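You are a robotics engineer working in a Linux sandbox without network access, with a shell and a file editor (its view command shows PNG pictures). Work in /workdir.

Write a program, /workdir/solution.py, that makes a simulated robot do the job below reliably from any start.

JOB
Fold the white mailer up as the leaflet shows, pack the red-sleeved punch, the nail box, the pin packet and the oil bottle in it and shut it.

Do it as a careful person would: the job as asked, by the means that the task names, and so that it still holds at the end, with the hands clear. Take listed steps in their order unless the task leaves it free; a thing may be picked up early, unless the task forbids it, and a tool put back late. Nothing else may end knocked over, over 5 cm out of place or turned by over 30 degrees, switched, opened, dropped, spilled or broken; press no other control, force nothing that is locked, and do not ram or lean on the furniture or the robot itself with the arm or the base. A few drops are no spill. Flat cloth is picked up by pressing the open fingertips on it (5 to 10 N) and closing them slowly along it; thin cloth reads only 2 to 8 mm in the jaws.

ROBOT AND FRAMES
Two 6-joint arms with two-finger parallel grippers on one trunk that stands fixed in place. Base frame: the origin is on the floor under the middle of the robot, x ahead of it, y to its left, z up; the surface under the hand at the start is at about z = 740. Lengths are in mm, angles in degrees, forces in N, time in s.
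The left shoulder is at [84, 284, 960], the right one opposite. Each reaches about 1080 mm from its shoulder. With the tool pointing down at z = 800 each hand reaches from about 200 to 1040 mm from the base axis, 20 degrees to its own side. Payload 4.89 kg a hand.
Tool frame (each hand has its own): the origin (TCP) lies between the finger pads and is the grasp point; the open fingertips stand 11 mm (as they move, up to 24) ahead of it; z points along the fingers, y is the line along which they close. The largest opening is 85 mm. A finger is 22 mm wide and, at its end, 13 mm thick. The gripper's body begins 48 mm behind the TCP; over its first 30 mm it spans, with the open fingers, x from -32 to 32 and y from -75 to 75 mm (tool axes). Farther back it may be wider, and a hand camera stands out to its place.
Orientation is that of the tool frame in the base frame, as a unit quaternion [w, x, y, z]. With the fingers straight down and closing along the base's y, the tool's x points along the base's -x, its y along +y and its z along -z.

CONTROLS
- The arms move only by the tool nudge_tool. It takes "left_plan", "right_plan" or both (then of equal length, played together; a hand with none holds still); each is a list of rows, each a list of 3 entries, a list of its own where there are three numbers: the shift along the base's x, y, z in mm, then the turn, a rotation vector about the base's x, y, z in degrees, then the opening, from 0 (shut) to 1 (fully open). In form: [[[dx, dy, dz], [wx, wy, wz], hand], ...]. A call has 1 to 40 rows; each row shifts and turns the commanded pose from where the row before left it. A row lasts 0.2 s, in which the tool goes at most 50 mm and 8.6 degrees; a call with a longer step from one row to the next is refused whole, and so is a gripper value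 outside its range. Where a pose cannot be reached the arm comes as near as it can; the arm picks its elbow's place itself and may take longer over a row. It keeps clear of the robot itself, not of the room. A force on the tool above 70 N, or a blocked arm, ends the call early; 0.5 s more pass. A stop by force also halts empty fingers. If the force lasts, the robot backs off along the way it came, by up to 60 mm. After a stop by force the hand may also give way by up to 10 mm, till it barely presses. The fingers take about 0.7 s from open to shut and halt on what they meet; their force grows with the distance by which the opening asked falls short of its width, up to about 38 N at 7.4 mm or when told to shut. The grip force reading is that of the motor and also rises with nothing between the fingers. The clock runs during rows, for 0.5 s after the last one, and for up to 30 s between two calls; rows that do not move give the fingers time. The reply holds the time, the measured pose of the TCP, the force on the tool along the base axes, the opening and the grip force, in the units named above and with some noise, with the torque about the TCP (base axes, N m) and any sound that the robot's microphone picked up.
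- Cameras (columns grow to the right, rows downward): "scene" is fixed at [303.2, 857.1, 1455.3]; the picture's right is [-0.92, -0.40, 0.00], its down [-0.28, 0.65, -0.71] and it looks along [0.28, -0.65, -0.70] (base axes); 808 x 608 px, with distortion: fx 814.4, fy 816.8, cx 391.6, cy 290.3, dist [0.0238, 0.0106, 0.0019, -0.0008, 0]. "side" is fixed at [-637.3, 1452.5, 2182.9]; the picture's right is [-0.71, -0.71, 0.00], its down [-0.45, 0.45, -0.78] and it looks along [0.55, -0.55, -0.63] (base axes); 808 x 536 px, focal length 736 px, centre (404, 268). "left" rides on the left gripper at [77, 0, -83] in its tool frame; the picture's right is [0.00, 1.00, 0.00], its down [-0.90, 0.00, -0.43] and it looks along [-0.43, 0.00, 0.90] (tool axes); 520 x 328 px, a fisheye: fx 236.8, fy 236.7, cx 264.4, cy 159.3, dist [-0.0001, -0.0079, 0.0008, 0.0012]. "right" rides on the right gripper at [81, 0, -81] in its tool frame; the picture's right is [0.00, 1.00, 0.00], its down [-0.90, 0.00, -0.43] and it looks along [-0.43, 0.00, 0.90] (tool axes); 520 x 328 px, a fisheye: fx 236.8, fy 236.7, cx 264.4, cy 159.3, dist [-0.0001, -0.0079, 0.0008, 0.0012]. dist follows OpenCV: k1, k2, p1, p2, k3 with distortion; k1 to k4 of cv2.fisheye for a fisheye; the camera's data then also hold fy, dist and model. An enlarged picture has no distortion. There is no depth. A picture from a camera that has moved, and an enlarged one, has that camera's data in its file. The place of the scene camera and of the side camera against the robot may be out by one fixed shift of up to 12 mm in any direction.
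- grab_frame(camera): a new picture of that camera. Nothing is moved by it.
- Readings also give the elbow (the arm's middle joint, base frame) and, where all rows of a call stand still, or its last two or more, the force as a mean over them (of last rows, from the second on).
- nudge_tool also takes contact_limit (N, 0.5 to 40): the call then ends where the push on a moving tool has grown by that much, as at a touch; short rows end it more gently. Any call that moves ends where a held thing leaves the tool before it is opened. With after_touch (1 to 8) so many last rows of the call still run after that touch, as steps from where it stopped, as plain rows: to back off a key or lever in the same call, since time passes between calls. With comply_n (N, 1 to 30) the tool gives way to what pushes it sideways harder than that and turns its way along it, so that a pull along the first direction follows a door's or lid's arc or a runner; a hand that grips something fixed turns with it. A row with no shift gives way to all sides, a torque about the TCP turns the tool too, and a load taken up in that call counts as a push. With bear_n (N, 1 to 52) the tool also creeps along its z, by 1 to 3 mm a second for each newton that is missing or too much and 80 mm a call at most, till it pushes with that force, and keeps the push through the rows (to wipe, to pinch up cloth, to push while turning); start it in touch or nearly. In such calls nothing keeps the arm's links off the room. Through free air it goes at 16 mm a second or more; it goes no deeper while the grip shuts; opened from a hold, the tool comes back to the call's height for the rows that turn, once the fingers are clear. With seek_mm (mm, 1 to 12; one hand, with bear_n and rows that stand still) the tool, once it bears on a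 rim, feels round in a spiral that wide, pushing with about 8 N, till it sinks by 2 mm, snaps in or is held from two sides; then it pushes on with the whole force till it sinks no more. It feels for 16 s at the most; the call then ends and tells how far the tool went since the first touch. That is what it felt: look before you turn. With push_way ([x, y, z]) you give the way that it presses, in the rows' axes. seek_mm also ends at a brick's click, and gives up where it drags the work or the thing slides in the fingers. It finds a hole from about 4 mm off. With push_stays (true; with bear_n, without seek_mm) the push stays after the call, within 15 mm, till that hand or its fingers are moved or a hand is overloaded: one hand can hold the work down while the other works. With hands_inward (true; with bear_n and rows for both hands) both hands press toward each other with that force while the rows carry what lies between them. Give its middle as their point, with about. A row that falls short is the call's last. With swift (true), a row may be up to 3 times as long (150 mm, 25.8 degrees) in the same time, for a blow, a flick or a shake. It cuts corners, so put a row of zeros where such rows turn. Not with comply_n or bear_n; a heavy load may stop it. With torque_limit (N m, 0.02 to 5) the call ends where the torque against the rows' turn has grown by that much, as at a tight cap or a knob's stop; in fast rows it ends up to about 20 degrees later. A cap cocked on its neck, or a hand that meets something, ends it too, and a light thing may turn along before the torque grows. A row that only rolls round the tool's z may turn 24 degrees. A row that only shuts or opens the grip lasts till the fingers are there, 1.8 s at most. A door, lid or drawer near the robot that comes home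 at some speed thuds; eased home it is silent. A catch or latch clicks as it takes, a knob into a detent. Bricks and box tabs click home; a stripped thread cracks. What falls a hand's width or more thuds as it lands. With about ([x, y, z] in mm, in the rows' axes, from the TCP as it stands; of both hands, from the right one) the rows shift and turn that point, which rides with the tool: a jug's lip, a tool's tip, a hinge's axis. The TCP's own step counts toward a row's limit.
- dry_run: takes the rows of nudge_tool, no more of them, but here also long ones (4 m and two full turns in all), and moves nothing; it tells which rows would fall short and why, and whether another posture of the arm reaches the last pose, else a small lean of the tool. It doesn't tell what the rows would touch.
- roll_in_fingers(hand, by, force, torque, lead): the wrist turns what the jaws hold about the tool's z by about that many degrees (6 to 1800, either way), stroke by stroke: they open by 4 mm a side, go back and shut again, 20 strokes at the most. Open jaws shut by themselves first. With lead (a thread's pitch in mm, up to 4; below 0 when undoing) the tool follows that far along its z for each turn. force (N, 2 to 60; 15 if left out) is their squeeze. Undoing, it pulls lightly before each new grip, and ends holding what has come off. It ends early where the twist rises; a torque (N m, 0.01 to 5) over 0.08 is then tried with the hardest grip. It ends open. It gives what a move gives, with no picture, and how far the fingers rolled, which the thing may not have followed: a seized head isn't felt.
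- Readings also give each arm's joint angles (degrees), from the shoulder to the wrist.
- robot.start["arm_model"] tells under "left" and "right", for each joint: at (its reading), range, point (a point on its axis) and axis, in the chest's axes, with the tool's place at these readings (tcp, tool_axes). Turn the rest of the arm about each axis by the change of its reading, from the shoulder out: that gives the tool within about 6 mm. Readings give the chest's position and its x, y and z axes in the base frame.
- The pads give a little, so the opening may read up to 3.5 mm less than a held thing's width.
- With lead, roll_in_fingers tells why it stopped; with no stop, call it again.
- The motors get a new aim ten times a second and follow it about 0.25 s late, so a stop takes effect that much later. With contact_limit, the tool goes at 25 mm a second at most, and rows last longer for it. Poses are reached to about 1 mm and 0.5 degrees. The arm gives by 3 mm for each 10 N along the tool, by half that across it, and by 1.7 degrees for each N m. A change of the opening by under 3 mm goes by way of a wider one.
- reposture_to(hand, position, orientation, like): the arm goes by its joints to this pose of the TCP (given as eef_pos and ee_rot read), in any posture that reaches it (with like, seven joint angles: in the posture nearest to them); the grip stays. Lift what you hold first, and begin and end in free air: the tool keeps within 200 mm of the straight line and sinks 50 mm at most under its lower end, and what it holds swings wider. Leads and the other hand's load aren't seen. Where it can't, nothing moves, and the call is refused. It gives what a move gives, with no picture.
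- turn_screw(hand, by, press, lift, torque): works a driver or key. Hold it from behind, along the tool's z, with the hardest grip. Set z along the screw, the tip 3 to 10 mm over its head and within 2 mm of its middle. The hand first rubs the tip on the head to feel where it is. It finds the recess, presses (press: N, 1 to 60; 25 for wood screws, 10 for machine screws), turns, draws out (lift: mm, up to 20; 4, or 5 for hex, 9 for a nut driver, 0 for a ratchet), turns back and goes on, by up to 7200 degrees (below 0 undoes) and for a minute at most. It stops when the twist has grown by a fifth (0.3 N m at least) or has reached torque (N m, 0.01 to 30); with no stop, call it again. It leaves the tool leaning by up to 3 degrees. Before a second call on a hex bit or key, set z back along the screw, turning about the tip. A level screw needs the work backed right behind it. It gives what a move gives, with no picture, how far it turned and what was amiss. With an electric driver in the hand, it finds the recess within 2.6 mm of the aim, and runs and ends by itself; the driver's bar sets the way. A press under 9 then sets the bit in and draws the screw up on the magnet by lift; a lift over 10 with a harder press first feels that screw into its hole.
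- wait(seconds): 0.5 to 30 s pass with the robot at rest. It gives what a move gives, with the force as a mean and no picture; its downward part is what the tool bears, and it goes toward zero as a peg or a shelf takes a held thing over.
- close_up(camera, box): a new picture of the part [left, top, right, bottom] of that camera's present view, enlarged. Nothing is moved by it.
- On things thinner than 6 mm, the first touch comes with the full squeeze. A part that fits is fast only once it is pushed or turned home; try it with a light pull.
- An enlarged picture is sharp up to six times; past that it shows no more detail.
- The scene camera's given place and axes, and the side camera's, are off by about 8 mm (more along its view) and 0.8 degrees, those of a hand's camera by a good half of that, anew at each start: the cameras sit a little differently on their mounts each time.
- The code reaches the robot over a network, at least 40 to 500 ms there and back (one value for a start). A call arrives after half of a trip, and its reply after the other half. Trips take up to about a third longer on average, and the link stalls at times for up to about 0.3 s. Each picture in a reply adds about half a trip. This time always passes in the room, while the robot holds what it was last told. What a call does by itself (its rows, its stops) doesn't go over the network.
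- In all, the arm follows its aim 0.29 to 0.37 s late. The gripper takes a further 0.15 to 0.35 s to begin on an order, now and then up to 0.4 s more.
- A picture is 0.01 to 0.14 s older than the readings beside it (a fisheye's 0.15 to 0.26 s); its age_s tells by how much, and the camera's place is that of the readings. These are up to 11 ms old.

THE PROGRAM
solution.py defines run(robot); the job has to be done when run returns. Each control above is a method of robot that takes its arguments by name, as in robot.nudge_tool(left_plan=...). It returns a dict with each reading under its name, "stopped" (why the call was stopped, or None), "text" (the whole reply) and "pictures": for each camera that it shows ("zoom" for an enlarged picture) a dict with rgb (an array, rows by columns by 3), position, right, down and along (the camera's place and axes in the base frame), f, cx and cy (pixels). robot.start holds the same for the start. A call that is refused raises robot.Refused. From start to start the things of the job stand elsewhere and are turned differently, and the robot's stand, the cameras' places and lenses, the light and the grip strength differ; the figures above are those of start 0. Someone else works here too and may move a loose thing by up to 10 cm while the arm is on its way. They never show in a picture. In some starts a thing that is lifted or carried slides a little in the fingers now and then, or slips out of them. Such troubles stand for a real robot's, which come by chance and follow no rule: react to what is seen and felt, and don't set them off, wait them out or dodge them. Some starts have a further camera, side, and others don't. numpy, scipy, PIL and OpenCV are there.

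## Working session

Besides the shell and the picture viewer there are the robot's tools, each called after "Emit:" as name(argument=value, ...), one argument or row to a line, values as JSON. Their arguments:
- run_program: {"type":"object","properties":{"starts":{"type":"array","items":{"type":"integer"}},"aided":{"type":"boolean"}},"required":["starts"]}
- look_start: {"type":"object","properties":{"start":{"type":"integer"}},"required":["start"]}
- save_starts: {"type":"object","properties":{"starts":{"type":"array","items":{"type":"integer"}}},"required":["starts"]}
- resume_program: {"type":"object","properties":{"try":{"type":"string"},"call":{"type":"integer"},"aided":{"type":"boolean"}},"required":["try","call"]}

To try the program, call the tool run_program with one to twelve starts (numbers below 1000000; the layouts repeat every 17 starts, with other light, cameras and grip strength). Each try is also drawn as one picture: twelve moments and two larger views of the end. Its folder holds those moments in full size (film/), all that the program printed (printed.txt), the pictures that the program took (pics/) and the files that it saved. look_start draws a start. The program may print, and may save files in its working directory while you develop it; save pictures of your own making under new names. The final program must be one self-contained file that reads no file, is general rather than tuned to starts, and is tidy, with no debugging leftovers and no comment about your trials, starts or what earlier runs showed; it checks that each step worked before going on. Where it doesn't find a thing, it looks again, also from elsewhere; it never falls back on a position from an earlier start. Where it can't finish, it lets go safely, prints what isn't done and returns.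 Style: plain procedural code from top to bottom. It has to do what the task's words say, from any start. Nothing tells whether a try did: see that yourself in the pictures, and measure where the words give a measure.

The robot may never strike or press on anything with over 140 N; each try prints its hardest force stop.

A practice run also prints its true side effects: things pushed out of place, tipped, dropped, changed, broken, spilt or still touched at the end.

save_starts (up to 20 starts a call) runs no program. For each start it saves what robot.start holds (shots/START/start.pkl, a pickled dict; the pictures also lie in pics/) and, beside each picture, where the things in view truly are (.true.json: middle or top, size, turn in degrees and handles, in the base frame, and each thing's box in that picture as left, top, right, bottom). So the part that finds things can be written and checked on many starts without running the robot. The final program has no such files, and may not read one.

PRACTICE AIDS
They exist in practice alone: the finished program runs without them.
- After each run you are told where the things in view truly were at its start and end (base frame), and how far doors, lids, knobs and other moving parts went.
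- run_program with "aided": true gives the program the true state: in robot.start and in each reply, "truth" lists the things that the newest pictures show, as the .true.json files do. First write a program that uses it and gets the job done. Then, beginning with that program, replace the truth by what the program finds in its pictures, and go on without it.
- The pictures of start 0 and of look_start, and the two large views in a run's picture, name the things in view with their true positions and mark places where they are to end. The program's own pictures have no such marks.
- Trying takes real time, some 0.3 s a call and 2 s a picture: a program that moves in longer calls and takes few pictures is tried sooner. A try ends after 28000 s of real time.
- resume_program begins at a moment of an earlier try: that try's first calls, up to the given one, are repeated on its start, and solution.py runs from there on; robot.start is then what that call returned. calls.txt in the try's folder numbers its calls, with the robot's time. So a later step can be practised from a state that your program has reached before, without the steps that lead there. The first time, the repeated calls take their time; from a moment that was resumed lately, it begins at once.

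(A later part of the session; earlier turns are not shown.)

```bash
cd /workdir; cat src/c_see.py
```

```text
# ---------------------------------------------------------------- pictures

def prepare(hand, picture):
    """A hand camera's picture with its colours taken relative to the table's wood."""
    rgb = picture['rgb'].astype(np.float32) + 3
    warmth = np.log(rgb[..., 0] / rgb[..., 2])
    warm = (warmth > 0.3) & (warmth < 0.9) & (rgb[..., 0] > 50)
    if warm.sum() > 8000 or hand not in now.wood:
        now.wood[hand] = np.median(rgb[warm], 0)
    rgb /= now.wood[hand]
    r, g, b = np.moveaxis(np.log(cv2.GaussianBlur(rgb, (0, 0), 0.7)), -1, 0)
    cool, green = b - r, g - (r + b) / 2
    return SimpleNamespace(
        hand=hand, lens=picture, slip=np.zeros(6), tint=rgb[..., 2] - rgb[..., 0],
        lit=np.maximum(r, b) > -0.7,
        wood=(abs(cool) < 0.17) & (abs(green) < 0.1) & (r > -0.9),
        grey=(cool > 0.17) & (cool < 0.6) & (abs(green) < 0.09) & (b > -0.45),
        card=(cool > 0.24) & (cool < 0.6) & (abs(green) < 0.09) & (b > -0.1),
        white=(cool > 0.24) & (cool < 0.6) & (abs(green) < 0.09) & (b > 0.4),
        red=(cool < -0.4) & (green < -0.35),
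        yellow=(cool < -0.35) & (green > 0.12) & (r > -0.3),
        blue=(cool > 0.66) & (b > 0.1) & (green > -0.1),
        green=(green > 0.2) & (cool > -0.1) & (cool < 0.8) & (g > -1.2))


def camera(view):
    """The camera's place and axes, corrected for how it sits on its mount."""
    lens = view.lens
    axes = np.stack([lens['right'], lens['down'], lens['along']], 1)
    error = now.mount[view.hand] + view.slip
    return lens['position'] + axes @ error[:3], axes @ spin(error[3:])


def bend(lens, angle):
    k, square = lens['dist'], angle * angle
    return angle * (1 + square * (k[0] + square * (k[1] + square * (k[2] + square * k[3]))))


def project(view, points):
    place, axes = camera(view)
    lens, d = view.lens, (points - place) @ axes
    r = np.hypot(d[..., 0], d[..., 1]) + 1e-9
    scale = bend(lens, np.minimum(np.arctan2(r, d[..., 2]), 1.5)) / r
    return d[..., :2] * scale[..., None] * (lens['f'], lens['fy']) + (lens['cx'], lens['cy'])


def back_project(view, pixels, z):
    """Where the rays through these pixels meet the level z."""
    place, axes = camera(view)
    lens = view.lens
    d = (pixels - (lens['cx'], lens['cy'])) / (lens['f'], lens['fy'])
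    r = np.linalg.norm(d, axis=1, keepdims=True) + 1e-9
    angle = 2 * r - bend(lens, r)
    rays = np.hstack([d / r * np.sin(angle), np.cos(angle)]) @ axes.T
    return place + rays * (z - place[2]) / np.minimum(rays[:, 2:], -0.05)


def lookup(image, pixels):
    """The image's values at the nearest pixels; zero outside it."""
    x, y = np.moveaxis(np.rint(pixels).astype(int), -1, 0)
    inside = (x >= 0) & (x < image.shape[1]) & (y >= 0) & (y < image.shape[0])
    return image[np.where(inside, y, 0), np.where(inside, x, 0)] * inside


# ---------------------------------------------------------------- the mailer's model

def cut_panels():
    """Each panel of the flat blank: its parent, a point on its crease, its way out and its outline."""
    def across(half):
        return half + [(-u, v) for u, v in half[::-1]]

    def along(half):
        return half + [(u, -v) for u, v in half[::-1]]

    corner = [(72 + 20 * cos(a), 268 + 20 * sin(a)) for a in range(0, 91, 30)]
    ear = [(104.8, 61), (158.8, 61), (158.8, 101), (135, 115.3), (104.8, 117.2)]
    wing = [(96.8, 122), (112, 126.3), (125.3, 137), (140.6, 156.8), (148, 170), (148, 209), (96.8, 227.5)]
    inner = [(175.9, 56), (233.4, 53), (233.4, 42), (235.4, 40), (235.4, 20), (233.4, 18)]
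    panels = {
        'floor': (None, (0, 0), 0, across([(108.3, -59), (108.3, 59)])),
        'front': ('floor', (0, -59), -90, across([(5, -110), (10.5, -119.2), (104.8, -119.2), (104.8, -59)])),
        'back': ('floor', (0, 59), 90, across([(104.8, 59), (104.8, 120)])),
        'lid': ('back', (0, 120), 90, across([(96.8, 120), (96.8, 235)])),
        'tuck': ('lid', (0, 235), 90, across([(92, 235)] + corner))}
    for s, name in ((1, 'right '), (-1, 'left ')):
        for part, parent, u, outline in (
                ('front ear', 'front', 104.8, [(u, -v) for u, v in ear]),
                ('back ear', 'back', 104.8, ear),
                ('wing', 'lid', 96.8, wing),
                ('outer', 'floor', 108.3, along([(108.3, 60.3), (169.1, 60.3)])),
                ('top', name + 'outer', 169.1, along([(169.1, 58), (175.9, 58)])),
                ('inner', name + 'top', 175.9, along(inner))):
            panels[name + part] = (parent, (s * u, 0), 90 - 90 * s, [(s * a, b) for a, b in outline])
    return panels


PANELS = cut_panels()


def rim(outline):
    """Points along an outline, on both faces of the card, with the outline's direction there."""
    points, ways = [], []
    for a, b in zip(np.array(outline, float), np.roll(outline, -1, 0)):
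        count = int(np.ceil(np.linalg.norm(b - a) / 7))
        points += [a + (b - a) * i / count for i in range(count)]
        ways += [unit(b - a) * (i > 0) for i in range(count)]
    return (np.vstack([np.c_[points, np.full(len(points), z)] for z in (0, CARD)]),
            np.vstack([np.c_[ways, np.zeros(len(ways))]] * 2))


RIMS = {name: rim(panel[3]) for name, panel in PANELS.items()}


def pose_mailer(box):
    """The rim points of the folded mailer in the base frame, and each crease's place, axis and panels."""
    frames, creases, points, ways, owners = {None: (box.axes, box.origin)}, {}, [], [], []
    for name, (parent, at, way, _) in PANELS.items():
        axes, origin = frames[parent]
        at, axis = vec(*at, CARD / 2), flat(way - 90)
        fold = turn(axis, box.folds.get(name, 0))
        frames[name] = axes @ fold, origin + axes @ (at - fold @ at)
        creases[name] = origin + axes @ at, axes @ axis, []
        above = name
        while above:
            creases[above][2].append(name)
            above = PANELS[above][0]
        points.append(RIMS[name][0] @ frames[name][0].T + frames[name][1])
        ways.append(RIMS[name][1] @ frames[name][0].T)
        owners += [name] * len(points[-1])
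    return np.vstack(points), np.vstack(ways), np.array(owners), creases


def silhouette(view, points, owners, zoom=1):
    mask = np.zeros(np.multiply(view.wood.shape, zoom), np.uint8)
    pixels = np.rint(((project(view, points) + 0.5) * zoom - 0.5) * 16).astype(np.int32)
    for name in PANELS:
        for face in np.split(pixels[owners == name], 2):
            cv2.fillPoly(mask, [face], 1, shift=4)
    return cv2.morphologyEx(mask, cv2.MORPH_CLOSE, np.ones((4 * zoom + 1,) * 2, np.uint8))


def outline_in(view, points, ways, owners):
    """The rim points on the mailer's outline in this view: their numbers, pixels, outward normals,
    and how far the outline shifts outward for each mm that they move."""
    mask = silhouette(view, points, owners, 3)
    pixels = project(view, points)
    along = project(view, points + ways) - pixels
    normals = unit(along[:, ::-1] * (1, -1) + 1e-9)
    ahead, behind = (lookup(mask, (pixels + d * normals) * 3 + 1) for d in (0.8, -0.8))
    normals *= np.where(ahead, -1, 1)[:, None]
    keep = np.flatnonzero((ahead != behind) & (np.linalg.norm(along, axis=1) > 0.1))
    pixels, normals = pixels[keep], normals[keep]
    gains = np.stack([((project(view, points[keep] + e) - pixels) * normals).sum(1) for e in np.eye(3)], 1)
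    return keep, pixels, normals, gains


def edge_offsets(view, pixels, normals, span):
    """How far along each normal the card gives way to wood, and whether it does so within the span."""
    steps = np.arange(-span - 3, span + 3.1, 0.5)
    line = (pixels[:, None] + steps[:, None] * normals[:, None]).astype(np.float32)
    tint = cv2.remap(view.tint, line[..., 0], line[..., 1], cv2.INTER_LINEAR)
    drop = cv2.GaussianBlur(tint[:, :-4] - tint[:, 4:], (7, 1), 1.2)[:, 3:-3]
    valid = lookup(view.card, line[:, 1:-11]) & lookup(view.wood, line[:, 11:-1])
    best = np.argmax(drop[:, 1:-1] * valid * np.exp(-(steps[6:-6] / span) ** 2 / 4), 1)
    before, at, after = (drop[np.arange(len(best)), best + i] for i in range(3))
    offsets = steps[6:-6][best] + np.clip((before - after) / np.minimum(before - 2 * at + after, -1e-6) / 4, -0.5, 0.5)
    return offsets, valid[np.arange(len(best)), best] & (at > 0.08)


def search_mailer(views, box, reach, swing, step):
    """Move the model to where, within this reach and swing, its outline best parts card from wood."""
    points, ways, owners, _ = pose_mailer(box)
    shifts = grid(np.arange(-reach, reach + 1, step), np.arange(-reach, reach + 1, step), [0])
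    yaws = np.arange(-swing, swing + 0.1, step / 3)
    scores = np.zeros((len(yaws), len(shifts)))
    for view in views:
        keep, _, _, gains = outline_in(view, points, ways, owners)
        few = slice(None, None, len(keep) // 70 + 1)
        edge, out = points[keep[few]] - box.origin, unit(gains[few] * (1, 1, 0)) * step
        for i, yaw in enumerate(yaws):
            inner, outer = (project(view, (edge + d) @ turn(UP, yaw).T + box.origin + shifts[:, None])
                            for d in (-out, out))
            card, wood = lookup(view.card, inner), lookup(view.wood, outer)
            scores[i] += (card & wood).sum(1) - lookup(view.wood, inner).sum(1)
    i, j = np.unravel_index(scores.argmax(), scores.shape)
    box.origin, box.axes = box.origin + shifts[j], turn(UP, yaws[i]) @ box.axes


def search_folds(views, box, names):
    """Turn each of these creases, and the next one with it, to where the model covers the most card and the least wood."""
    def worth_of(view):
        height, breadth = view.wood.shape
        behind = back_project(view, grid(range(height), range(breadth))[:, ::-1], TABLE)
        over_table = now.inland[cells(behind)].reshape(height, breadth) > 10
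        return (view.white | view.grey & over_table) * 1.2 - view.wood * 0.8 - 0.2

    worths = [worth_of(view) for view in views]
    expected = {name: box.folds.setdefault(name, 0) for name in names}

    def score(folds):
        points, _, owners, _ = pose_mailer(SimpleNamespace(origin=box.origin, axes=box.axes, folds=folds))
        return (sum((silhouette(view, points, owners) * worth).sum() for view, worth in zip(views, worths))
                - sum(abs(folds[name] - expected[name]) for name in names))

    for name in names:
        options = [{**box.folds, name: angle, child: next_angle} for child in names if PANELS[child][0] == name
                   for angle, next_angle in grid(range(0, 91, 15), range(0, 91, 15))]
        box.folds = max([box.folds] + options, key=score)
    for name in names * 2:
        box.folds = max([box.folds] + [{**box.folds, name: angle} for angle in range(0, 100, 8)], key=score)


def fit_mailer(views, box, loose, rise=0.5, learn=False):
    """Fit the model's pose and its loose creases (name: how unsure) to its outline in the views.

    rise tells how far its floor may be off the table. With learn, the cameras' mounts are fitted too.
    Returns the share of the outline that is seen where it should be, and how unsure the pose stays.
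    """
    first, count = dict(box.folds), 6 + len(loose)
    mount = [3, 3, 3, 0.005, 0.005, 0.005]
    unsure = np.concatenate([[50, 50, rise, rise / 130, rise / 130, 0.5], np.radians(list(loose.values())),
                             np.multiply(mount * 2, 1 if learn else 1e-4)]
                            + [np.multiply(mount, 0.25 if now.calibrated or learn else 1)] * len(views))
    for span in (10, 8, 6, 4, 3, 2, 2, 2):
        points, ways, owners, creases = pose_mailer(box)
        state = np.concatenate([[0, 0, box.origin[2] - TABLE, -box.axes[1, 2], box.axes[0, 2], 0],
                                [np.radians(box.folds.get(n, 0) - first.get(n, 0)) for n in loose]]
                               + [now.mount[hand] * learn for hand in HANDS] + [view.slip for view in views])
        matrix, pull, hits, shown = np.diag(unsure ** -2.0), -state / unsure ** 2, 0, 1
        for k, view in enumerate(views):
            keep, pixels, normals, gains = outline_in(view, points, ways, owners)
            if not len(keep):
                continue
            offsets, found = edge_offsets(view, pixels, normals, span)
            at, (place, axes) = points[keep], camera(view)
            slopes = np.zeros((len(keep), len(unsure)))
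            slopes[:, :6] = np.c_[gains, np.cross(at - box.origin, gains)]
            for j, name in enumerate(loose):
                pivot, axis, moved = creases[name]
                slopes[:, 6 + j] = np.cross(at - pivot, gains) @ axis * np.isin(owners[keep], moved)
            for block in (HANDS.index(view.hand), 2 + k):
                slopes[:, count + 6 * block:][:, :6] = -np.c_[gains @ axes, np.cross(at - place, gains) @ axes]
            weights = found / (1 + (offsets / (span / 4)) ** 2) / (span / 2.5) ** 2
            matrix += slopes.T @ (slopes * weights[:, None])
            pull += slopes.T @ (offsets * weights)
            hits += (found & (abs(offsets) < 1.2)).sum()
            inner, outer = pixels - 3 * normals, pixels + 3 * normals
            shown += (lookup(view.wood, inner) | lookup(view.card, inner) & lookup(view.wood, outer) | found).sum()
        change = np.linalg.solve(matrix, pull)
        box.origin, box.axes = box.origin + change[:3], spin(change[3:6]) @ box.axes
        for name, angle in zip(loose, np.degrees(change[6:count])):
            box.folds[name] = box.folds.get(name, 0) + angle
        for held, part in zip([now.mount[hand] for hand in HANDS] + [view.slip for view in views],
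                              change[count:].reshape(-1, 6)):
            held += part
    spread = np.sqrt(np.diag(np.linalg.inv(matrix)))
    return hits / shown, max(spread[0], spread[1], spread[5] * 100)


# ---------------------------------------------------------------- the things to pack

THINGS = {
    'punch': ('red', (60, 32, 32)),
    'nail box': ('yellow', (70, 42, 22)),
    'pin packet': ('blue', (55, 36, 18)),
    'oil bottle': ('white', (50, 31, 18))}


def blobs(mask, least):
    """The outlines of a mask's patches."""
    mask = cv2.morphologyEx(mask.astype(np.uint8), cv2.MORPH_CLOSE, np.ones((3, 3), np.uint8))
    outlines = cv2.findContours(mask, cv2.RETR_EXTERNAL, cv2.CHAIN_APPROX_NONE)[0]
    return [outline[:, 0].astype(float) for outline in outlines if len(outline) >= least]


def match_block(view, outline, size, level, rounded):
    """Fit a block of this size, lying on any face at this level, to an outline in the picture."""
    ways, yaws, best = np.arange(0, 180, 7.5), np.arange(180.0), None
    rays = np.stack([cos(ways), sin(ways)])
    for order in ((0, 1, 2), (0, 2, 1), (1, 2, 0))[:1 if rounded else 3]:
        length, width, height = (size[i] for i in order)
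        points = back_project(view, outline, TABLE + level + height / 2)
        low, high = (points[:, :2] @ rays).min(0), (points[:, :2] @ rays).max(0)
        sight = points.mean(0) - camera(view)[0]
        ends, sides = length * abs(cos(ways - yaws[:, None])), width * abs(sin(ways - yaws[:, None]))
        slant = abs(sight[:2] @ rays / sight[2]) * height
        misses = high - low - ends - (np.hypot(sides, slant) if rounded else sides + slant)
        misfits = np.hypot(misses.std(1), 0.4 * misses.mean(1)) + 1.5 * (height > size[2])
        if best is None or misfits.min() < best.misfit:
            centre = vec(*np.linalg.lstsq(rays.T, (low + high) / 2, rcond=None)[0], points[0, 2])
            best = SimpleNamespace(centre=centre, way=flat(yaws[misfits.argmin()]), misfit=misfits.min(),
                                   size=(length, width, height), distance=np.linalg.norm(sight))
    return best


def spot_thing(name, views, near=None):
    """The best match for a thing on the table in these views, or None. Its way points to the shaft or the nozzle."""
    colour, size = THINGS[name]
    found = []
    for view in views:
        mask, nozzles = getattr(view, colour), None
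        if name == 'oil bottle':
            points, _, owners, _ = pose_mailer(now.box)
            mask = mask & (cv2.dilate(silhouette(view, points, owners), np.ones((5, 5), np.uint8)) == 0)
            nozzles = [back_project(view, outline, TABLE + 9).mean(0) for outline in blobs(view.green, 3)]
        for outline in blobs(mask, 16):
            thing = match_block(view, outline, size, 6 * (name == 'punch'), name == 'punch')
            if name == 'punch':
                ends = [lookup(view.wood, project(view, thing.centre + np.outer(s * np.arange(45, 95, 3), thing.way)))
                        for s in (1, -1)]
                thing.way *= 1 if ends[0].sum() < ends[1].sum() else -1
            if nozzles is not None:
                own = [n - thing.centre for n in nozzles if np.linalg.norm(n - thing.centre) < 48]
                if not own:
                    continue
                thing.way *= 1 if own[0] @ thing.way > 0 else -1
            x, y, _ = thing.centre
            if thing.misfit < 6 and (x > 320 and abs(y) < 610 if near is None else np.linalg.norm(thing.centre - near) < 160):
                found.append(thing)
    for thing in found:
        thing.witnesses = sum(np.linalg.norm(other.centre - thing.centre) < 9 for other in found)
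    return min((thing for thing in found if near is not None or thing.witnesses > 1), default=None,
               key=lambda thing: thing.misfit + thing.distance / 150 - thing.witnesses)
```

```bash
cd /workdir; cat src/d_look.py src/i_run.py
```

```text
# ---------------------------------------------------------------- looking
# A station is the place of the TCP and the roll of the upright tool.

STATIONS = ({'left': (500, 200, 1120, 0), 'right': (500, -200, 1120, 0)},
            {'left': (450, 480, 1100, 0), 'right': (680, -150, 1100, 0)},
            {'left': (640, 300, 1130, 0), 'right': (470, -420, 1100, 0)})


def go_to(stations):
    move({hand: over(hand, (within_reach(hand, vec(*place), rolled(roll)), rolled(roll), FULL, 1), 300) + [stay(3)]
          for hand, (*place, roll) in stations.items()})


def snap(hand):
    return prepare(hand, now.robot.grab_frame(camera=hand)['pictures'][hand])


def look(stations):
    attempt(go_to, stations)
    return [snap(hand) for hand in stations]


def beside_mailer(roll=0):
    x, y, _ = now.origin + (45 * now.axes[:, 1] if angle_of('back') < 15 else 0) - (40 * cos(roll), 0, 0)
    return {'left': (x, y + 190, 1045, -roll), 'right': (x, y - 190, 1045, roll)}


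def find_blank(views=None):
    """Find the flat blank in these views, or else in new ones."""
    for stations in STATIONS[:1] + STATIONS:
        views = views or look(stations)
        now.box = SimpleNamespace(origin=vec(640, 0, TABLE), axes=np.eye(3), folds={})
        search_mailer(views[1:], now.box, 300, 180, 15)
        search_mailer(views, now.box, 18, 6, 6)
        if fit_mailer(views, now.box, {}, rise=6)[0] > 0.7:
            set_frame(now.box.origin, heading(now.box.axes[:, 0]))
            return views
        views = None
    raise Trouble('the mailer was not found')


def calibrate():
    """Learn how the hand cameras sit on their mounts from the flat blank, seen with the tools rolled three ways."""
    box = now.box
    for least in (0.95, 0.92, 0.88, 0.84, 0.8):
        x, y, _ = now.origin + 45 * now.axes[:, 1]
        views = [view for roll, z in ((-80, 1060), (80, 1060), (0, 1130))
                 for view in look({'left': (x, y + 140, z, roll), 'right': (x, y - 140, z, roll)})]
        box.origin, box.axes = now.origin, now.axes
        search_mailer(views[-2:], box, 120, 24, 12)
        search_mailer(views[-2:], box, 12, 4, 4)
        for rise in (0.5, 4):
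            share, _ = fit_mailer(views, box, {'back': 1, 'lid': 1, 'tuck': 1}, rise, learn=True)
            now.origin, now.axes = box.origin, box.axes
            if share > least:
                now.calibrated = True
                return views
    raise Trouble('the blank was not seen clearly')


def look_at_mailer(worked=()):
    """Fit the mailer's model to new pictures. The creases just worked on may stand at any angle."""
    box = now.box
    box.origin, box.axes = now.origin, now.axes
    for roll, reach, swing, step in ((0, 12, 4, 4), (70, 42, 12, 6), (0, 135, 36, 9)):
        views = look(beside_mailer(roll))
        search_mailer(views, box, reach, swing, step)
        search_folds(views, box, list(worked))
        share, unsure = fit_mailer(views, box, {name: 8 if name in worked else 2 for name in list(PANELS)[1:]})
        if share > 0.7 and unsure < 1.5:
            set_frame(box.origin, heading(box.axes[:, 0]))
            return views
    raise Trouble('the mailer was not seen clearly')


def find_thing(name, views):
    """Find a thing in these views, or else in more of them."""
    for stations in STATIONS + STATIONS[:1]:
        thing = spot_thing(name, views)
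        if thing:
            return thing
        views = views + look(stations)
    raise Trouble(f'the {name} was not found')


# ---------------------------------------------------------------- the job
# A step comes with its arguments and the least angles at which it must leave its creases.

FIRST_FOLDS = (
    (start_walls, (), {'front': 15, 'back': 15}),
    (stand_walls, (), {'front': 70, 'back': 70}),
    (fold_ears, (1,), {'right front ear': 45, 'right back ear': 45}),
    (fold_ears, (-1,), {'left front ear': 45, 'left back ear': 45}),
    (raise_side, (-1,), {'left outer': 32, 'left top': -20, 'back': 60}))
LAST_FOLDS = (
    (raise_side, (1,), {'right outer': 32, 'right top': -20, 'back': 60}),
    (roll_side, (-1,), {'left outer': 80, 'left top': 20, 'left inner': 60, 'back': 60}),
    (roll_side, (1,), {'right outer': 80, 'right top': 20, 'right inner': 60}))
SHUTTING = (
    (fold_wings, (), {'lid': 22, 'left wing': 70, 'right wing': 70}),
    (shut_lid, (), {'lid': 80, 'tuck': 70}))


def work_through(steps):
    """Do each step and look at what it did; try again where it fell short."""
    for step, arguments, least in steps:
        for _ in range(4):
            attempt(step, *arguments)
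            look_at_mailer(least)
            short = [name for name, angle in least.items() if angle_of(name) < angle]
            if not short:
                break
        else:
            raise Trouble(f'not folded far enough: {", ".join(short)}')


def take_to(place, carry):
    """Carry the mailer until it is seen at its place."""
    for _ in range(6):
        if np.linalg.norm(now.origin[:2] - place) < 15 and abs(wrap(heading(now.axes[:, 0]) + 90)) < 5:
            return
        attempt(carry, place)
        look_at_mailer()
    raise Trouble('the mailer could not be brought to its place')


def survey():
    views = calibrate() + look(STATIONS[0]) + look(STATIONS[1])
    now.things = {name: find_thing(name, views) for name in THINGS}
    map_table(views)


def free_blank():
    """Slide the blank out from anything that it lies against, so that it can be lifted."""
    for _ in range(4):
        survey()
        if distance_from(now.fixed)[cells(pose_mailer(now.box)[0])].min() > 25:
            return
        attempt(slide_blank_off)
    raise Trouble('the blank is caught')


def make_room():
    """Choose where to fold the first side, where the last and where to pack, and clear these places."""
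    first = choose_place(FIRST_FOLDS, {}, vec(570, -20))
    trials = [rehearse(FIRST_FOLDS, first, {})]
    second = choose_place(LAST_FOLDS, trials[0].box.folds, first)
    trials.append(rehearse(((carry_tray, (second,), {}),) + LAST_FOLDS, first, trials[0].box.folds))
    packing = tuple((put_in, (HANDS[name == 'punch'], name, 1), {}) for name in THINGS) + SHUTTING
    third = choose_place(packing, trials[1].box.folds, vec(590, min(second[1], 30)))
    trials.append(rehearse(((carry_tray, (third,), {}),) + packing, second, trials[1].box.folds))
    trials[2].box.folds = trials[1].box.folds
    trials[2].box.origin = vec(*third, TABLE)
    clear_the_way(trials)
    return first, second, third


def run(robot):
    vars(now).update(robot=robot, reply=robot.start, held={}, clicks=0, rehearsal=None, wood={}, calibrated=False,
                     mount={hand: np.zeros(6) for hand in HANDS}, side=1, things={})
    now.aim = {hand: (*measured(hand), min(FULL, width(hand))) for hand in HANDS}
    undone = ['folding the mailer', *(f'packing the {name}' for name in THINGS), 'shutting the lid']
    try:
        find_blank([prepare(hand, robot.start['pictures'][hand]) for hand in HANDS])
        free_blank()
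        first, second, third = make_room()
        look_at_mailer()
        take_to(first, bring_blank)
        work_through(FIRST_FOLDS)
        take_to(second, carry_tray)
        work_through(LAST_FOLDS)
        undone.pop(0)
        take_to(third, carry_tray)
        for name in THINGS:
            pack(name)
            undone.pop(0)
        work_through(SHUTTING)
        print('The mailer is folded, packed and shut.')
    except Trouble as trouble:
        withdraw()
        print(f'Stopped because {trouble}. Not done: {", ".join(undone)}.')
```

```bash
cd /workdir; cat src/e_fold.py src/f_pack.py
```

```text
# ---------------------------------------------------------------- folding the tray
# Card springs back, so each crease is bent well past its place and held there for a while.

def named(part):
    return ('right ' if now.side > 0 else 'left ') + part


def angle_of(name):
    return now.box.folds.get(name, 0)


def on_wall(angle, radius, face=-CARD / 2):
    """How far out from its crease and how high a point on a wall's outer face is."""
    return radius * cos(angle) - face * sin(angle), CARD / 2 + radius * sin(angle) + face * cos(angle)


def at_slots(height, opening=26, rows=1, u=101, front_up=0):
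    axes = turn((1, 0, 0), -front_up) @ leaning(45, (-1, 0, 0), (1, 0, 0))
    return at((u, 0, height), axes, opening, x=-11, rows=rows)


def pinch_slots(hand):
    """Let the fingertips' corners drop into the two slots of one side and grip the card between them."""
    move({hand: over(hand, at_slots(24, 48, u=103), 160)})
    press_at(hand, at_slots(7, 48, u=103), 5)
    bear(hand, 5, [shifted(hand, -6 * now.side * now.axes[:, 0], 4), shifted(hand, 0, 4), stay(8, 26), stay(4)])
    check_hold(hand, 33, 41, 'the slots')


def under_front(angle):
    axes, (out, z) = leaning(35, (0, -1, 0)), on_wall(angle, 60)
    overlap = axes[:, 2] if angle < 55 else vec(0, cos(angle), -sin(angle))
    return at(vec(85, -59 - out, z) + 10 * overlap, axes, x=-11)


def under_lid(angle, away=0):
    point = vec(72, 59 + 195 * cos(angle) + 8 * sin(angle), 195 * sin(angle) - 14 * cos(angle))
    return at(point + (away, 0, 0), leaning(48, flat(22), UP), x=11)


def start_walls():
    """Lift the blank, put the other hand's fingers under a wall, lay the blank down and raise that wall."""
    holder, folder = work_on(1)
    axes = leaning(35, (0, -1, 0))
    pinch_slots(holder)
    if angle_of('front') < 15:
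        move({holder: [at_slots(45, rows=4)]})
        move({folder: over(folder, at((85, -150, 25), axes, x=-11), 160) + [under_front(24)]})
        move({holder: [at_slots(28, rows=3, front_up=3), at_slots(11, rows=4, front_up=5.5), at_slots(3, rows=4, front_up=1),
                       stay(1)]})
        bear(holder, 15)
        move({folder: [under_front(a) for a in range(28, 73, 4)] + [stay(2)] + [under_front(a) for a in range(64, 23, -8)]
              + [at((85, -135, 35), axes, x=-11), at((100, -130, 110), leaning(15, (0, -1, 0)), x=-11)]})
        now.box.folds['front'] = 31
    if angle_of('back') < 15:
        move({holder: [at_slots(55, rows=5)]})
        move({folder: [at((230, -100, 130), UPRIGHT, x=-11), at((200, 235, 130), leaning(48, flat(22), UP), x=11),
                       under_lid(10, 60), under_lid(10)]})
        move({holder: [at_slots(14, rows=6, front_up=-3), at_slots(3, rows=3), stay(1)]})
        bear(holder, 15)
        move({folder: [under_lid(a) for a in range(14, 83, 4)] + [stay(3)] + [under_lid(a) for a in range(70, 25, -6)]
              + [under_lid(25, 70), under_lid(25, 110), at((260, 130, 170), leaning(20, flat(22), UP))]})
        now.box.folds['back'] = 31
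    let_go(holder, 48, 60)


def stand_back_wall(folder):
    def on_lid(angle, radius, lean=0):
        out, z = on_wall(angle, radius)
        return at((70, 59 + out, z), leaning(lean, flat(22), (-1, 0, 0)), y=-8)

    def on_back(angle, radius, u=-30):
        out, z = on_wall(angle, radius)
        return at((u, 59 + out, z), leaning(25, (0, 1, 0), (-1, 0, 0)), y=8)

    low = min(25, angle_of('back') - 5)
    move({folder: over(folder, under_lid(low, 110), 200) + [under_lid(low, 70), under_lid(low)]
          + [under_lid(a) for a in range(25, 91, 5)]
          + [on_lid(a, 195, 1.2 * max(0, 130 - a)) for a in range(95, 136, 5)]})
    move({folder: [on_back(133, 190, 60), on_back(131, 60), on_back(140, 50), on_back(147, 50), stay(30),
                   on_back(131, 60), on_back(125, 190, 60)] + [on_lid(a, 200) for a in range(120, 89, -10)]
          + [on_lid(70, 220), on_lid(80, 290), at((70, 90, 315), pointing((-1, 0, 0)))]}, step=25)
    now.box.folds['back'] = 85


def stand_front_wall(folder):
    def on_front(angle):
        out, z = on_wall(angle, 60 if angle < 90 else 48)
        return at((-70, -59 - out, z - 12 * (angle < 90)), UPRIGHT, x=-11)

    move({folder: [at((0, -140, 300), UPRIGHT, x=-11), at((-70, -140, 20), UPRIGHT, x=-11)]
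          + [on_front(a) for a in range(25, 151, 5)] + [stay(34)] + [on_front(a) for a in range(143, 59, -10)]
          + [at((0, -100, 150), UPRIGHT, x=-11)]})
    now.box.folds['front'] = 84


def stand_walls():
    """Hold the blank down by its left panel and bend the back and the front wall until they stay up."""
    holder, folder = work_on(1)
    axes = leaning(12, (-1, 0, 0))
    move({holder: over(holder, at((-205, 0, 24), axes, FULL, x=11), 190)})
    press_at(holder, at((-205, 0, 7), axes, FULL, x=11), 30)
    if angle_of('back') < 70:
        stand_back_wall(folder)
    if angle_of('front') < 70:
        stand_front_wall(folder)
    let_go(holder, FULL)


def at_front_wall(z, opening=0, out=0, rows=1):
    """The fingers astride the front wall, which leans out by this angle."""
    lean = turn((1, 0, 0), out)
    return at(vec(-50, -59, 0) + lean @ (0, 0, z), lean @ leaning(8, (-1, 0, 0)), opening, x=11, rows=rows)


def hold_front_wall(hand, out):
    move({hand: over(hand, at_front_wall(80, 40, 4), 160)})
    feel_along(hand, [at_front_wall(45, 40, 4)])
    move({hand: [at_front_wall(30, 40, 4), at_front_wall(10, 14, out, 4), at_front_wall(7, 0, out, 4), stay(1)]})
    bear(hand, 20)
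    check_hold(hand, 1.5, 6, 'the front wall')


def fold_ears(side):
    """Sweep the two ears of one side round with the shut fingers."""
    def behind_front_ear(angle, z=24):
        radius, corner = 45 if angle <= 90 else 38, 11 * np.clip((90 - angle) / 10, -1, 1) + 8 * (80 < angle < 100)
        return at((117.8 + radius * cos(angle) + 1.5 * sin(angle), -59 + radius * sin(angle) - 1.5 * cos(angle) - corner, z),
                  UPRIGHT)

    def behind_back_ear(angle):
        radius, corner = 46 if angle <= 90 else 38, 11 * np.clip((90 - angle) / 10, -1, 1) + 8 * (80 < angle < 100)
        facing = min(angle + 15, 90)
        point = vec(104.8, 61.5, 24) + radius * flat(-angle) + 1.5 * flat(90 - angle)
        return at(point + 13 * flat(90 - facing) - corner * flat(-facing), leaning(30 - facing / 9, flat(-facing)))

    holder, folder = work_on(side)
    hold_front_wall(holder, 0)
    move({folder: over(folder, behind_front_ear(-20, 90), 160) + [behind_front_ear(a) for a in range(-20, 141, 10)]
          + [behind_front_ear(148), stay(25)] + [behind_front_ear(a) for a in range(140, 59, -20)]
          + [behind_front_ear(50, 110)]})
    now.box.folds[named('front ear')] = 72
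    outward = leaning(30, (1, 0, 0))
    move({folder: [at((215, 0, 110), leaning(20, (1, 0, 0))), at((215, 95, 60), outward), at((155, 95, 24), outward)]
          + [behind_back_ear(a) for a in range(0, 151, 10)] + [stay(25)] + [behind_back_ear(a) for a in range(140, 59, -20)]
          + [at((175, 15, 40), leaning(20, (0, -1, 0))), at((200, 0, 130), UPRIGHT)]})
    now.box.folds[named('back ear')] = 72
    let_go(holder, 30)


def raise_side(side):
    """Tip the tray up, put the fingers under the side panel, set the tray down and bend the outer wall up.

    The front wall is held leaning out: that lifts its ear, which would else jam against the rising wall.
    """
    def under(u, z, lean=55, rows=1):
        return at((u, -15, z), leaning(lean, (1, 0, 0), (-1, 0, 1)), x=11, rows=rows)

    def on_arc(angle):
        out, z = on_wall(angle, np.interp(angle, (48, 68), (105, 78)))
        return under(108.3 + out, z, np.interp(angle, (60, 90), (55, 40)))

    holder, folder = work_on(side)
    hold_front_wall(holder, 10)
    place, axes, _ = now.aim[holder]
    place = place + 5 * UP
    move({holder: [(place + 24 * UP, turn(now.axes[:, 1], -7 * side) @ axes, None, 5)],
          folder: over(folder, under(255, 50), 130) + [under(255, 22, rows=3)]})
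    move({folder: [under(210, 22, rows=2)]})
    move({holder: [(place, axes, None, 6), stay(1)]})
    bear(holder, 20)
    move({folder: [on_arc(a) for a in range(15, 91, 3)]
          + [stay(8), under(160, 75, 40), under(240, 85, 30), at((245, -15, 110), pointing((-1, -1, 0)))]})
    move({holder: [at_front_wall(7, 0, -1, 5), stay(1)]})
    now.box.folds.update({named('outer'): 40, named('front ear'): 86, named('back ear'): 80})
    let_go(holder, 34)


def hold_left_wall(hand):
    def at_wall(v, z, opening=0, rows=1):
        return at((-105, v, z), leaning(10, (0, -1, 0)), opening, rows=rows)

    move({hand: over(hand, at_wall(-15, 85, 34), 160)})
    feel_along(hand, [at_wall(-8, 50, 34)])
    move({hand: [at_wall(0, 20, 34, 2), at_wall(0, 20, rows=4), stay(2)]})
    check_hold(hand, 7, 13, 'the left wall')
    bear(hand, 20)


def hold_back_ear(hand):
    """Grip the far side's back ear and tip it down until the back wall is almost upright.

    If that wall leans out, its ear props up the double wall's top; if it leans in, its own edge does.
    """
    def at_ear(u, v, z, opening=0, tipped=0, rows=1):
        tip = turn((1, 0, 0), tipped)
        return at(vec(u, 59, 0) + tip @ (0, v - 59, z), tip @ leaning(5, (0, -1, 0)), opening, rows=rows)

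    move({hand: over(hand, at_ear(-111, 15, 90, 32), 160)})
    feel_along(hand, [at_ear(-111, 30, 34, 32)])
    move({hand: [at_ear(-105.5, 30, 32, rows=6), stay(3)]})
    check_hold(hand, 1.5, 6, 'the back ear')
    move({hand: [at_ear(-105.5, 30, 32, 0, 86 - angle_of('back'), 5)]})
    bear(hand, 8)


def roll_side(side):
    """Roll the inner wall over the ears, squeeze it against the outer wall and press its tabs home.

    The hand leans far out, so that a fingertip and not the finger's side meets the panel. That finger
    bends the wall's top just above its crease while the other one keeps the outer wall up.
    """
    def pushing(u, z, opening, lean, rows=1):
        return at((u, 0, z), leaning(lean, (1, 0, 0), (0, -1, 0)), opening, y=-opening / 2, rows=rows)

    def astride(inner, outer, z, rows=1):
        return at(((inner + outer) / 2, 0, z), UPRIGHT, outer - inner, rows=rows)

    def swung(angle):
        return astride(100 - 47 * sin(angle), 113, 62 - 47 * cos(angle))

    holder, folder = work_on(side)
    (hold_left_wall if side > 0 else hold_back_ear)(holder)
    move({folder: over(folder, pushing(270, 50, 38, 35), 200)
          + [pushing(258, 25, 38, 40, 2), pushing(208, 41, 38, 50, 4), pushing(183, 50, 38, 50, 3)]})
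    move({folder: [pushing(122, 48, 38, 50, 12), pushing(113, 50, 38, 25, 6), astride(103, 141, 67, 5), stay(1)]})
    bear(folder, 25)
    if measured(folder)[0][2] < astride(103, 141, 54)[0][2]:
        raise Trouble('the finger slipped off the inner wall')
    move({folder: [astride(101, 139, 65, 2), pushing(148, 42, 55, 25, 4), pushing(111, 46, 55, 25, 6), astride(57, 113, 42, 6)]})
    move({folder: [swung(a) for a in range(65, 24, -5)] + [astride(82, 112, 17), stay(2)]})
    now.clicks = 0
    now.box.folds.update({named(part): 89 for part in ('outer', 'top', 'inner', 'front ear', 'back ear')}, back=87)
    move({folder: [astride(90, 110, 20.5, 4), astride(96, 110, 22.5, 4), astride(100, 110, 24, 4),
                   astride(105, 105, 24, 5), stay(2)]})
    check_width(folder, 7, 13, 'the double wall')
    move({folder: [astride(105, 105, 16, 3), stay(1)]})
    above, on = (at((103, 0, z), leaning(10, (0, -1, 0)), rows=3) for z in (85, 71))
    move({folder: [astride(98, 112, 20, 5), astride(90, 120, 85, 2), above, on, stay(1)]})
    for newtons in (10, 20, 35):
        if newtons < 30 or now.clicks < 2:
            bear(folder, newtons)
    move({folder: [above]})
    let_go(holder, 14)


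def carry_tray(place):
    """Take the tray by its front wall to another place, just clear of the table."""
    holder, other = work_on(1)
    park(other)
    hold_front_wall(holder, 5)
    move({holder: [at_front_wall(19, 0, 8, 3)]})
    set_frame(place, -90)
    move({holder: [at_front_wall(19, 0, 8, 3), at_front_wall(7, 0, 5, 3), stay(1)]}, step=15, swing=3)
    let_go(holder, 34)


# ---------------------------------------------------------------- picking and packing

SPOTS = {'punch': (0, -24), 'nail box': (-32, 21), 'pin packet': (26, 26), 'oil bottle': (42, 21)}


def grip_point(name, thing):
    """Where the fingertips go: on the punch at the inner end of its sleeve, on the others at the middle."""
    x, y, _ = thing.centre + 17 * (name == 'punch') * thing.way
    return vec(x, y, TABLE + (13 if name == 'punch' else 8))


def best_grip(hand, name, lean, field):
    thing = now.things[name]
    poses = [tip_at(grip_point(name, thing), leaning(lean, s * thing.way), thing.size[1] + 24) for s in (1, -1)]
    costs = [pose_cost(hand, field, *pose[:3]) + abs(posture(hand, *pose[:2])[1]) / 100 for pose in poses]
    return poses[np.argmin(costs)][1], min(costs)


def pick(hand, name, lean):
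    """Look at a thing from just above it and grip it. Tells whether its way points to the camera's side."""
    for _ in range(4):
        before = now.things[name]
        axes = best_grip(hand, name, lean, obstacles(without=name))[0]
        hover = tip_at(grip_point(name, before) + 130 * UP, pointing(axes[:, 0]), FULL)
        move({hand: over(hand, hover, 320) + [stay(3)]})
        thing = now.things[name] = spot_thing(name, [snap(hand)], before.centre) or find_thing(name, [])
        if np.linalg.norm(thing.centre - before.centre) < 20 and abs(thing.way @ before.way) > cos(15):
            break
    else:
        raise Trouble(f'the {name} was not seen clearly')
    forward = np.sign(thing.way @ axes[:, 0])
    point, axes, across = grip_point(name, thing), leaning(lean, forward * thing.way), thing.size[1]
    move({hand: [tip_at(point + (thing.size[2] + 12) * UP, axes, across + 24, 3)]})
    feel_along(hand, [tip_at(point, axes, across + 24)], 8)
    move({hand: [tip_at(point, axes, across - 2, 3), stay(3, 0), stay(1)]})
    check_hold(hand, across - 7, across + 4, f'the {name}')
    return forward


def carry_thing(hand, name, goal):
    """Carry what is held to a pose, at that pose's height and by the freest of a few ways."""
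    (start, _, _), (end, axes, _, _), field = now.aim[hand], goal, obstacles(without=name)
    lift = [shifted(hand, 15 * UP, 2), (vec(*start[:2], end[2]), None, 0, 2)]
    ways = [lift + [(vec(x, y, end[2]), turned, 0, 1), (end, axes, 0, 1)]
            for x in (start[0], end[0], 480, 560) for y in (start[1], end[1]) for turned in (None, axes)]

    def cost(way):
        poses = interpolate(hand, way, 35, 8)
        return path_cost(pose_cost(hand, field, *map(np.array, zip(*poses)))) + len(poses) / 20

    move({hand: min(ways, key=cost)}, step=35)


def set_down(hand, way, opening):
    """Lower what is held along a way until it touches, and open the fingers there."""
    move({hand: [(place, axes, 0, rows) for place, axes, _, rows in way]}, contact_limit=6)
    now.held.clear()
    move({hand: [shifted(hand, UP), stay(4, opening), shifted(hand, 30 * UP, 3)]})


def shift_thing(name, centre, way):
    pick('left', name, 0)
    thing, field = now.things[name], obstacles(without=name)
    point, across = vec(*centre[:2], TABLE + 8), thing.size[1]
    axes = min((pointing(way), pointing(-way)), key=lambda axes: abs(posture('left', point, axes)[1])
               + 100 * pose_cost('left', field, *tip_at(point, axes, across + 24)[:3]))
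    carry_thing('left', name, tip_at(point + 40 * UP, axes, across))
    move({'left': [tip_at(point + 12 * UP, axes, across)[:2] + (0, 2)]})
    set_down('left', [tip_at(point, axes, across)], across + 16)
    thing.centre, thing.way = vec(*centre[:2], thing.centre[2]), way


def in_tray(name, forward, z, du=0, rows=1):
    """The pose that holds a thing at this height over its place in the tray."""
    work_on(1)
    axes = pointing((1, 0, 0)) if name == 'punch' else leaning(18, (0, -1, 0))
    off_middle = -10 * forward * (name in ('punch', 'oil bottle')) * unit(axes[:, 0] * (1, 1, 0))
    return at(vec(*SPOTS[name], z) + (du, 0, 0) + off_middle, axes, now.things[name].size[1])[:2] + (0, rows)


def put_in(hand, name, forward):
    """Lower a thing into the tray. The pin packet is slid along to make room for the bottle."""
    slide = [in_tray(name, forward, 12.5, -32)] if name == 'pin packet' else []
    move({hand: [in_tray(name, forward, 100, 250 if hand == 'right' else -250), in_tray(name, forward, 100)]}, step=35)
    set_down(hand, [in_tray(name, forward, 18 if name == 'punch' else 12.5)] + slide, now.things[name].size[1] + 7)
    if name == 'punch':
        move({hand: [at((-10 * forward, v, z), leaning(lean, (0, -1, 0), (1, 0, 0)), rows=rows) for v, z, lean, rows in
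                     ((-24, 60, 0, 1), (-15, 60, 12, 3), (22, 55, 25, 2), (22, 18, 25, 3), (-4, 17, 12, 8),
                      (-4, 17, 12, 2), (5, 18, 15, 2), (0, 130, 15, 2))]})
    else:
        move({hand: [shifted(hand, 90 * UP, 2)]})
    move({hand: [at((190 if hand == 'right' else -190, -40, 180), now.axes.T @ now.aim[hand][1], 40)]})


def is_in_tray(name, views):
    """Whether the thing's colour, for the white bottle that of its nozzle, shows between the tray's walls."""
    points = grid(np.arange(-98, 99, 2), np.arange(-56, 57, 2), [15]) @ now.axes.T + now.origin
    colour, least = ('green', 5) if name == 'oil bottle' else (THINGS[name][0], 80)
    return max(lookup(getattr(view, colour), project(view, points)).sum() for view in views) >= least


def fetch(name):
    hand = 'right' if name == 'punch' else 'left'
    forward = pick(hand, name, 0 if name == 'punch' else 18)
    carry_thing(hand, name, in_tray(name, forward, 100, 250 if hand == 'right' else -250))
    put_in(hand, name, forward)


def pack(name):
    for _ in range(5):
        attempt(fetch, name)
        if is_in_tray(name, look_at_mailer()):
            del now.things[name]
            return
    raise Trouble(f'the {name} could not be packed')
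```

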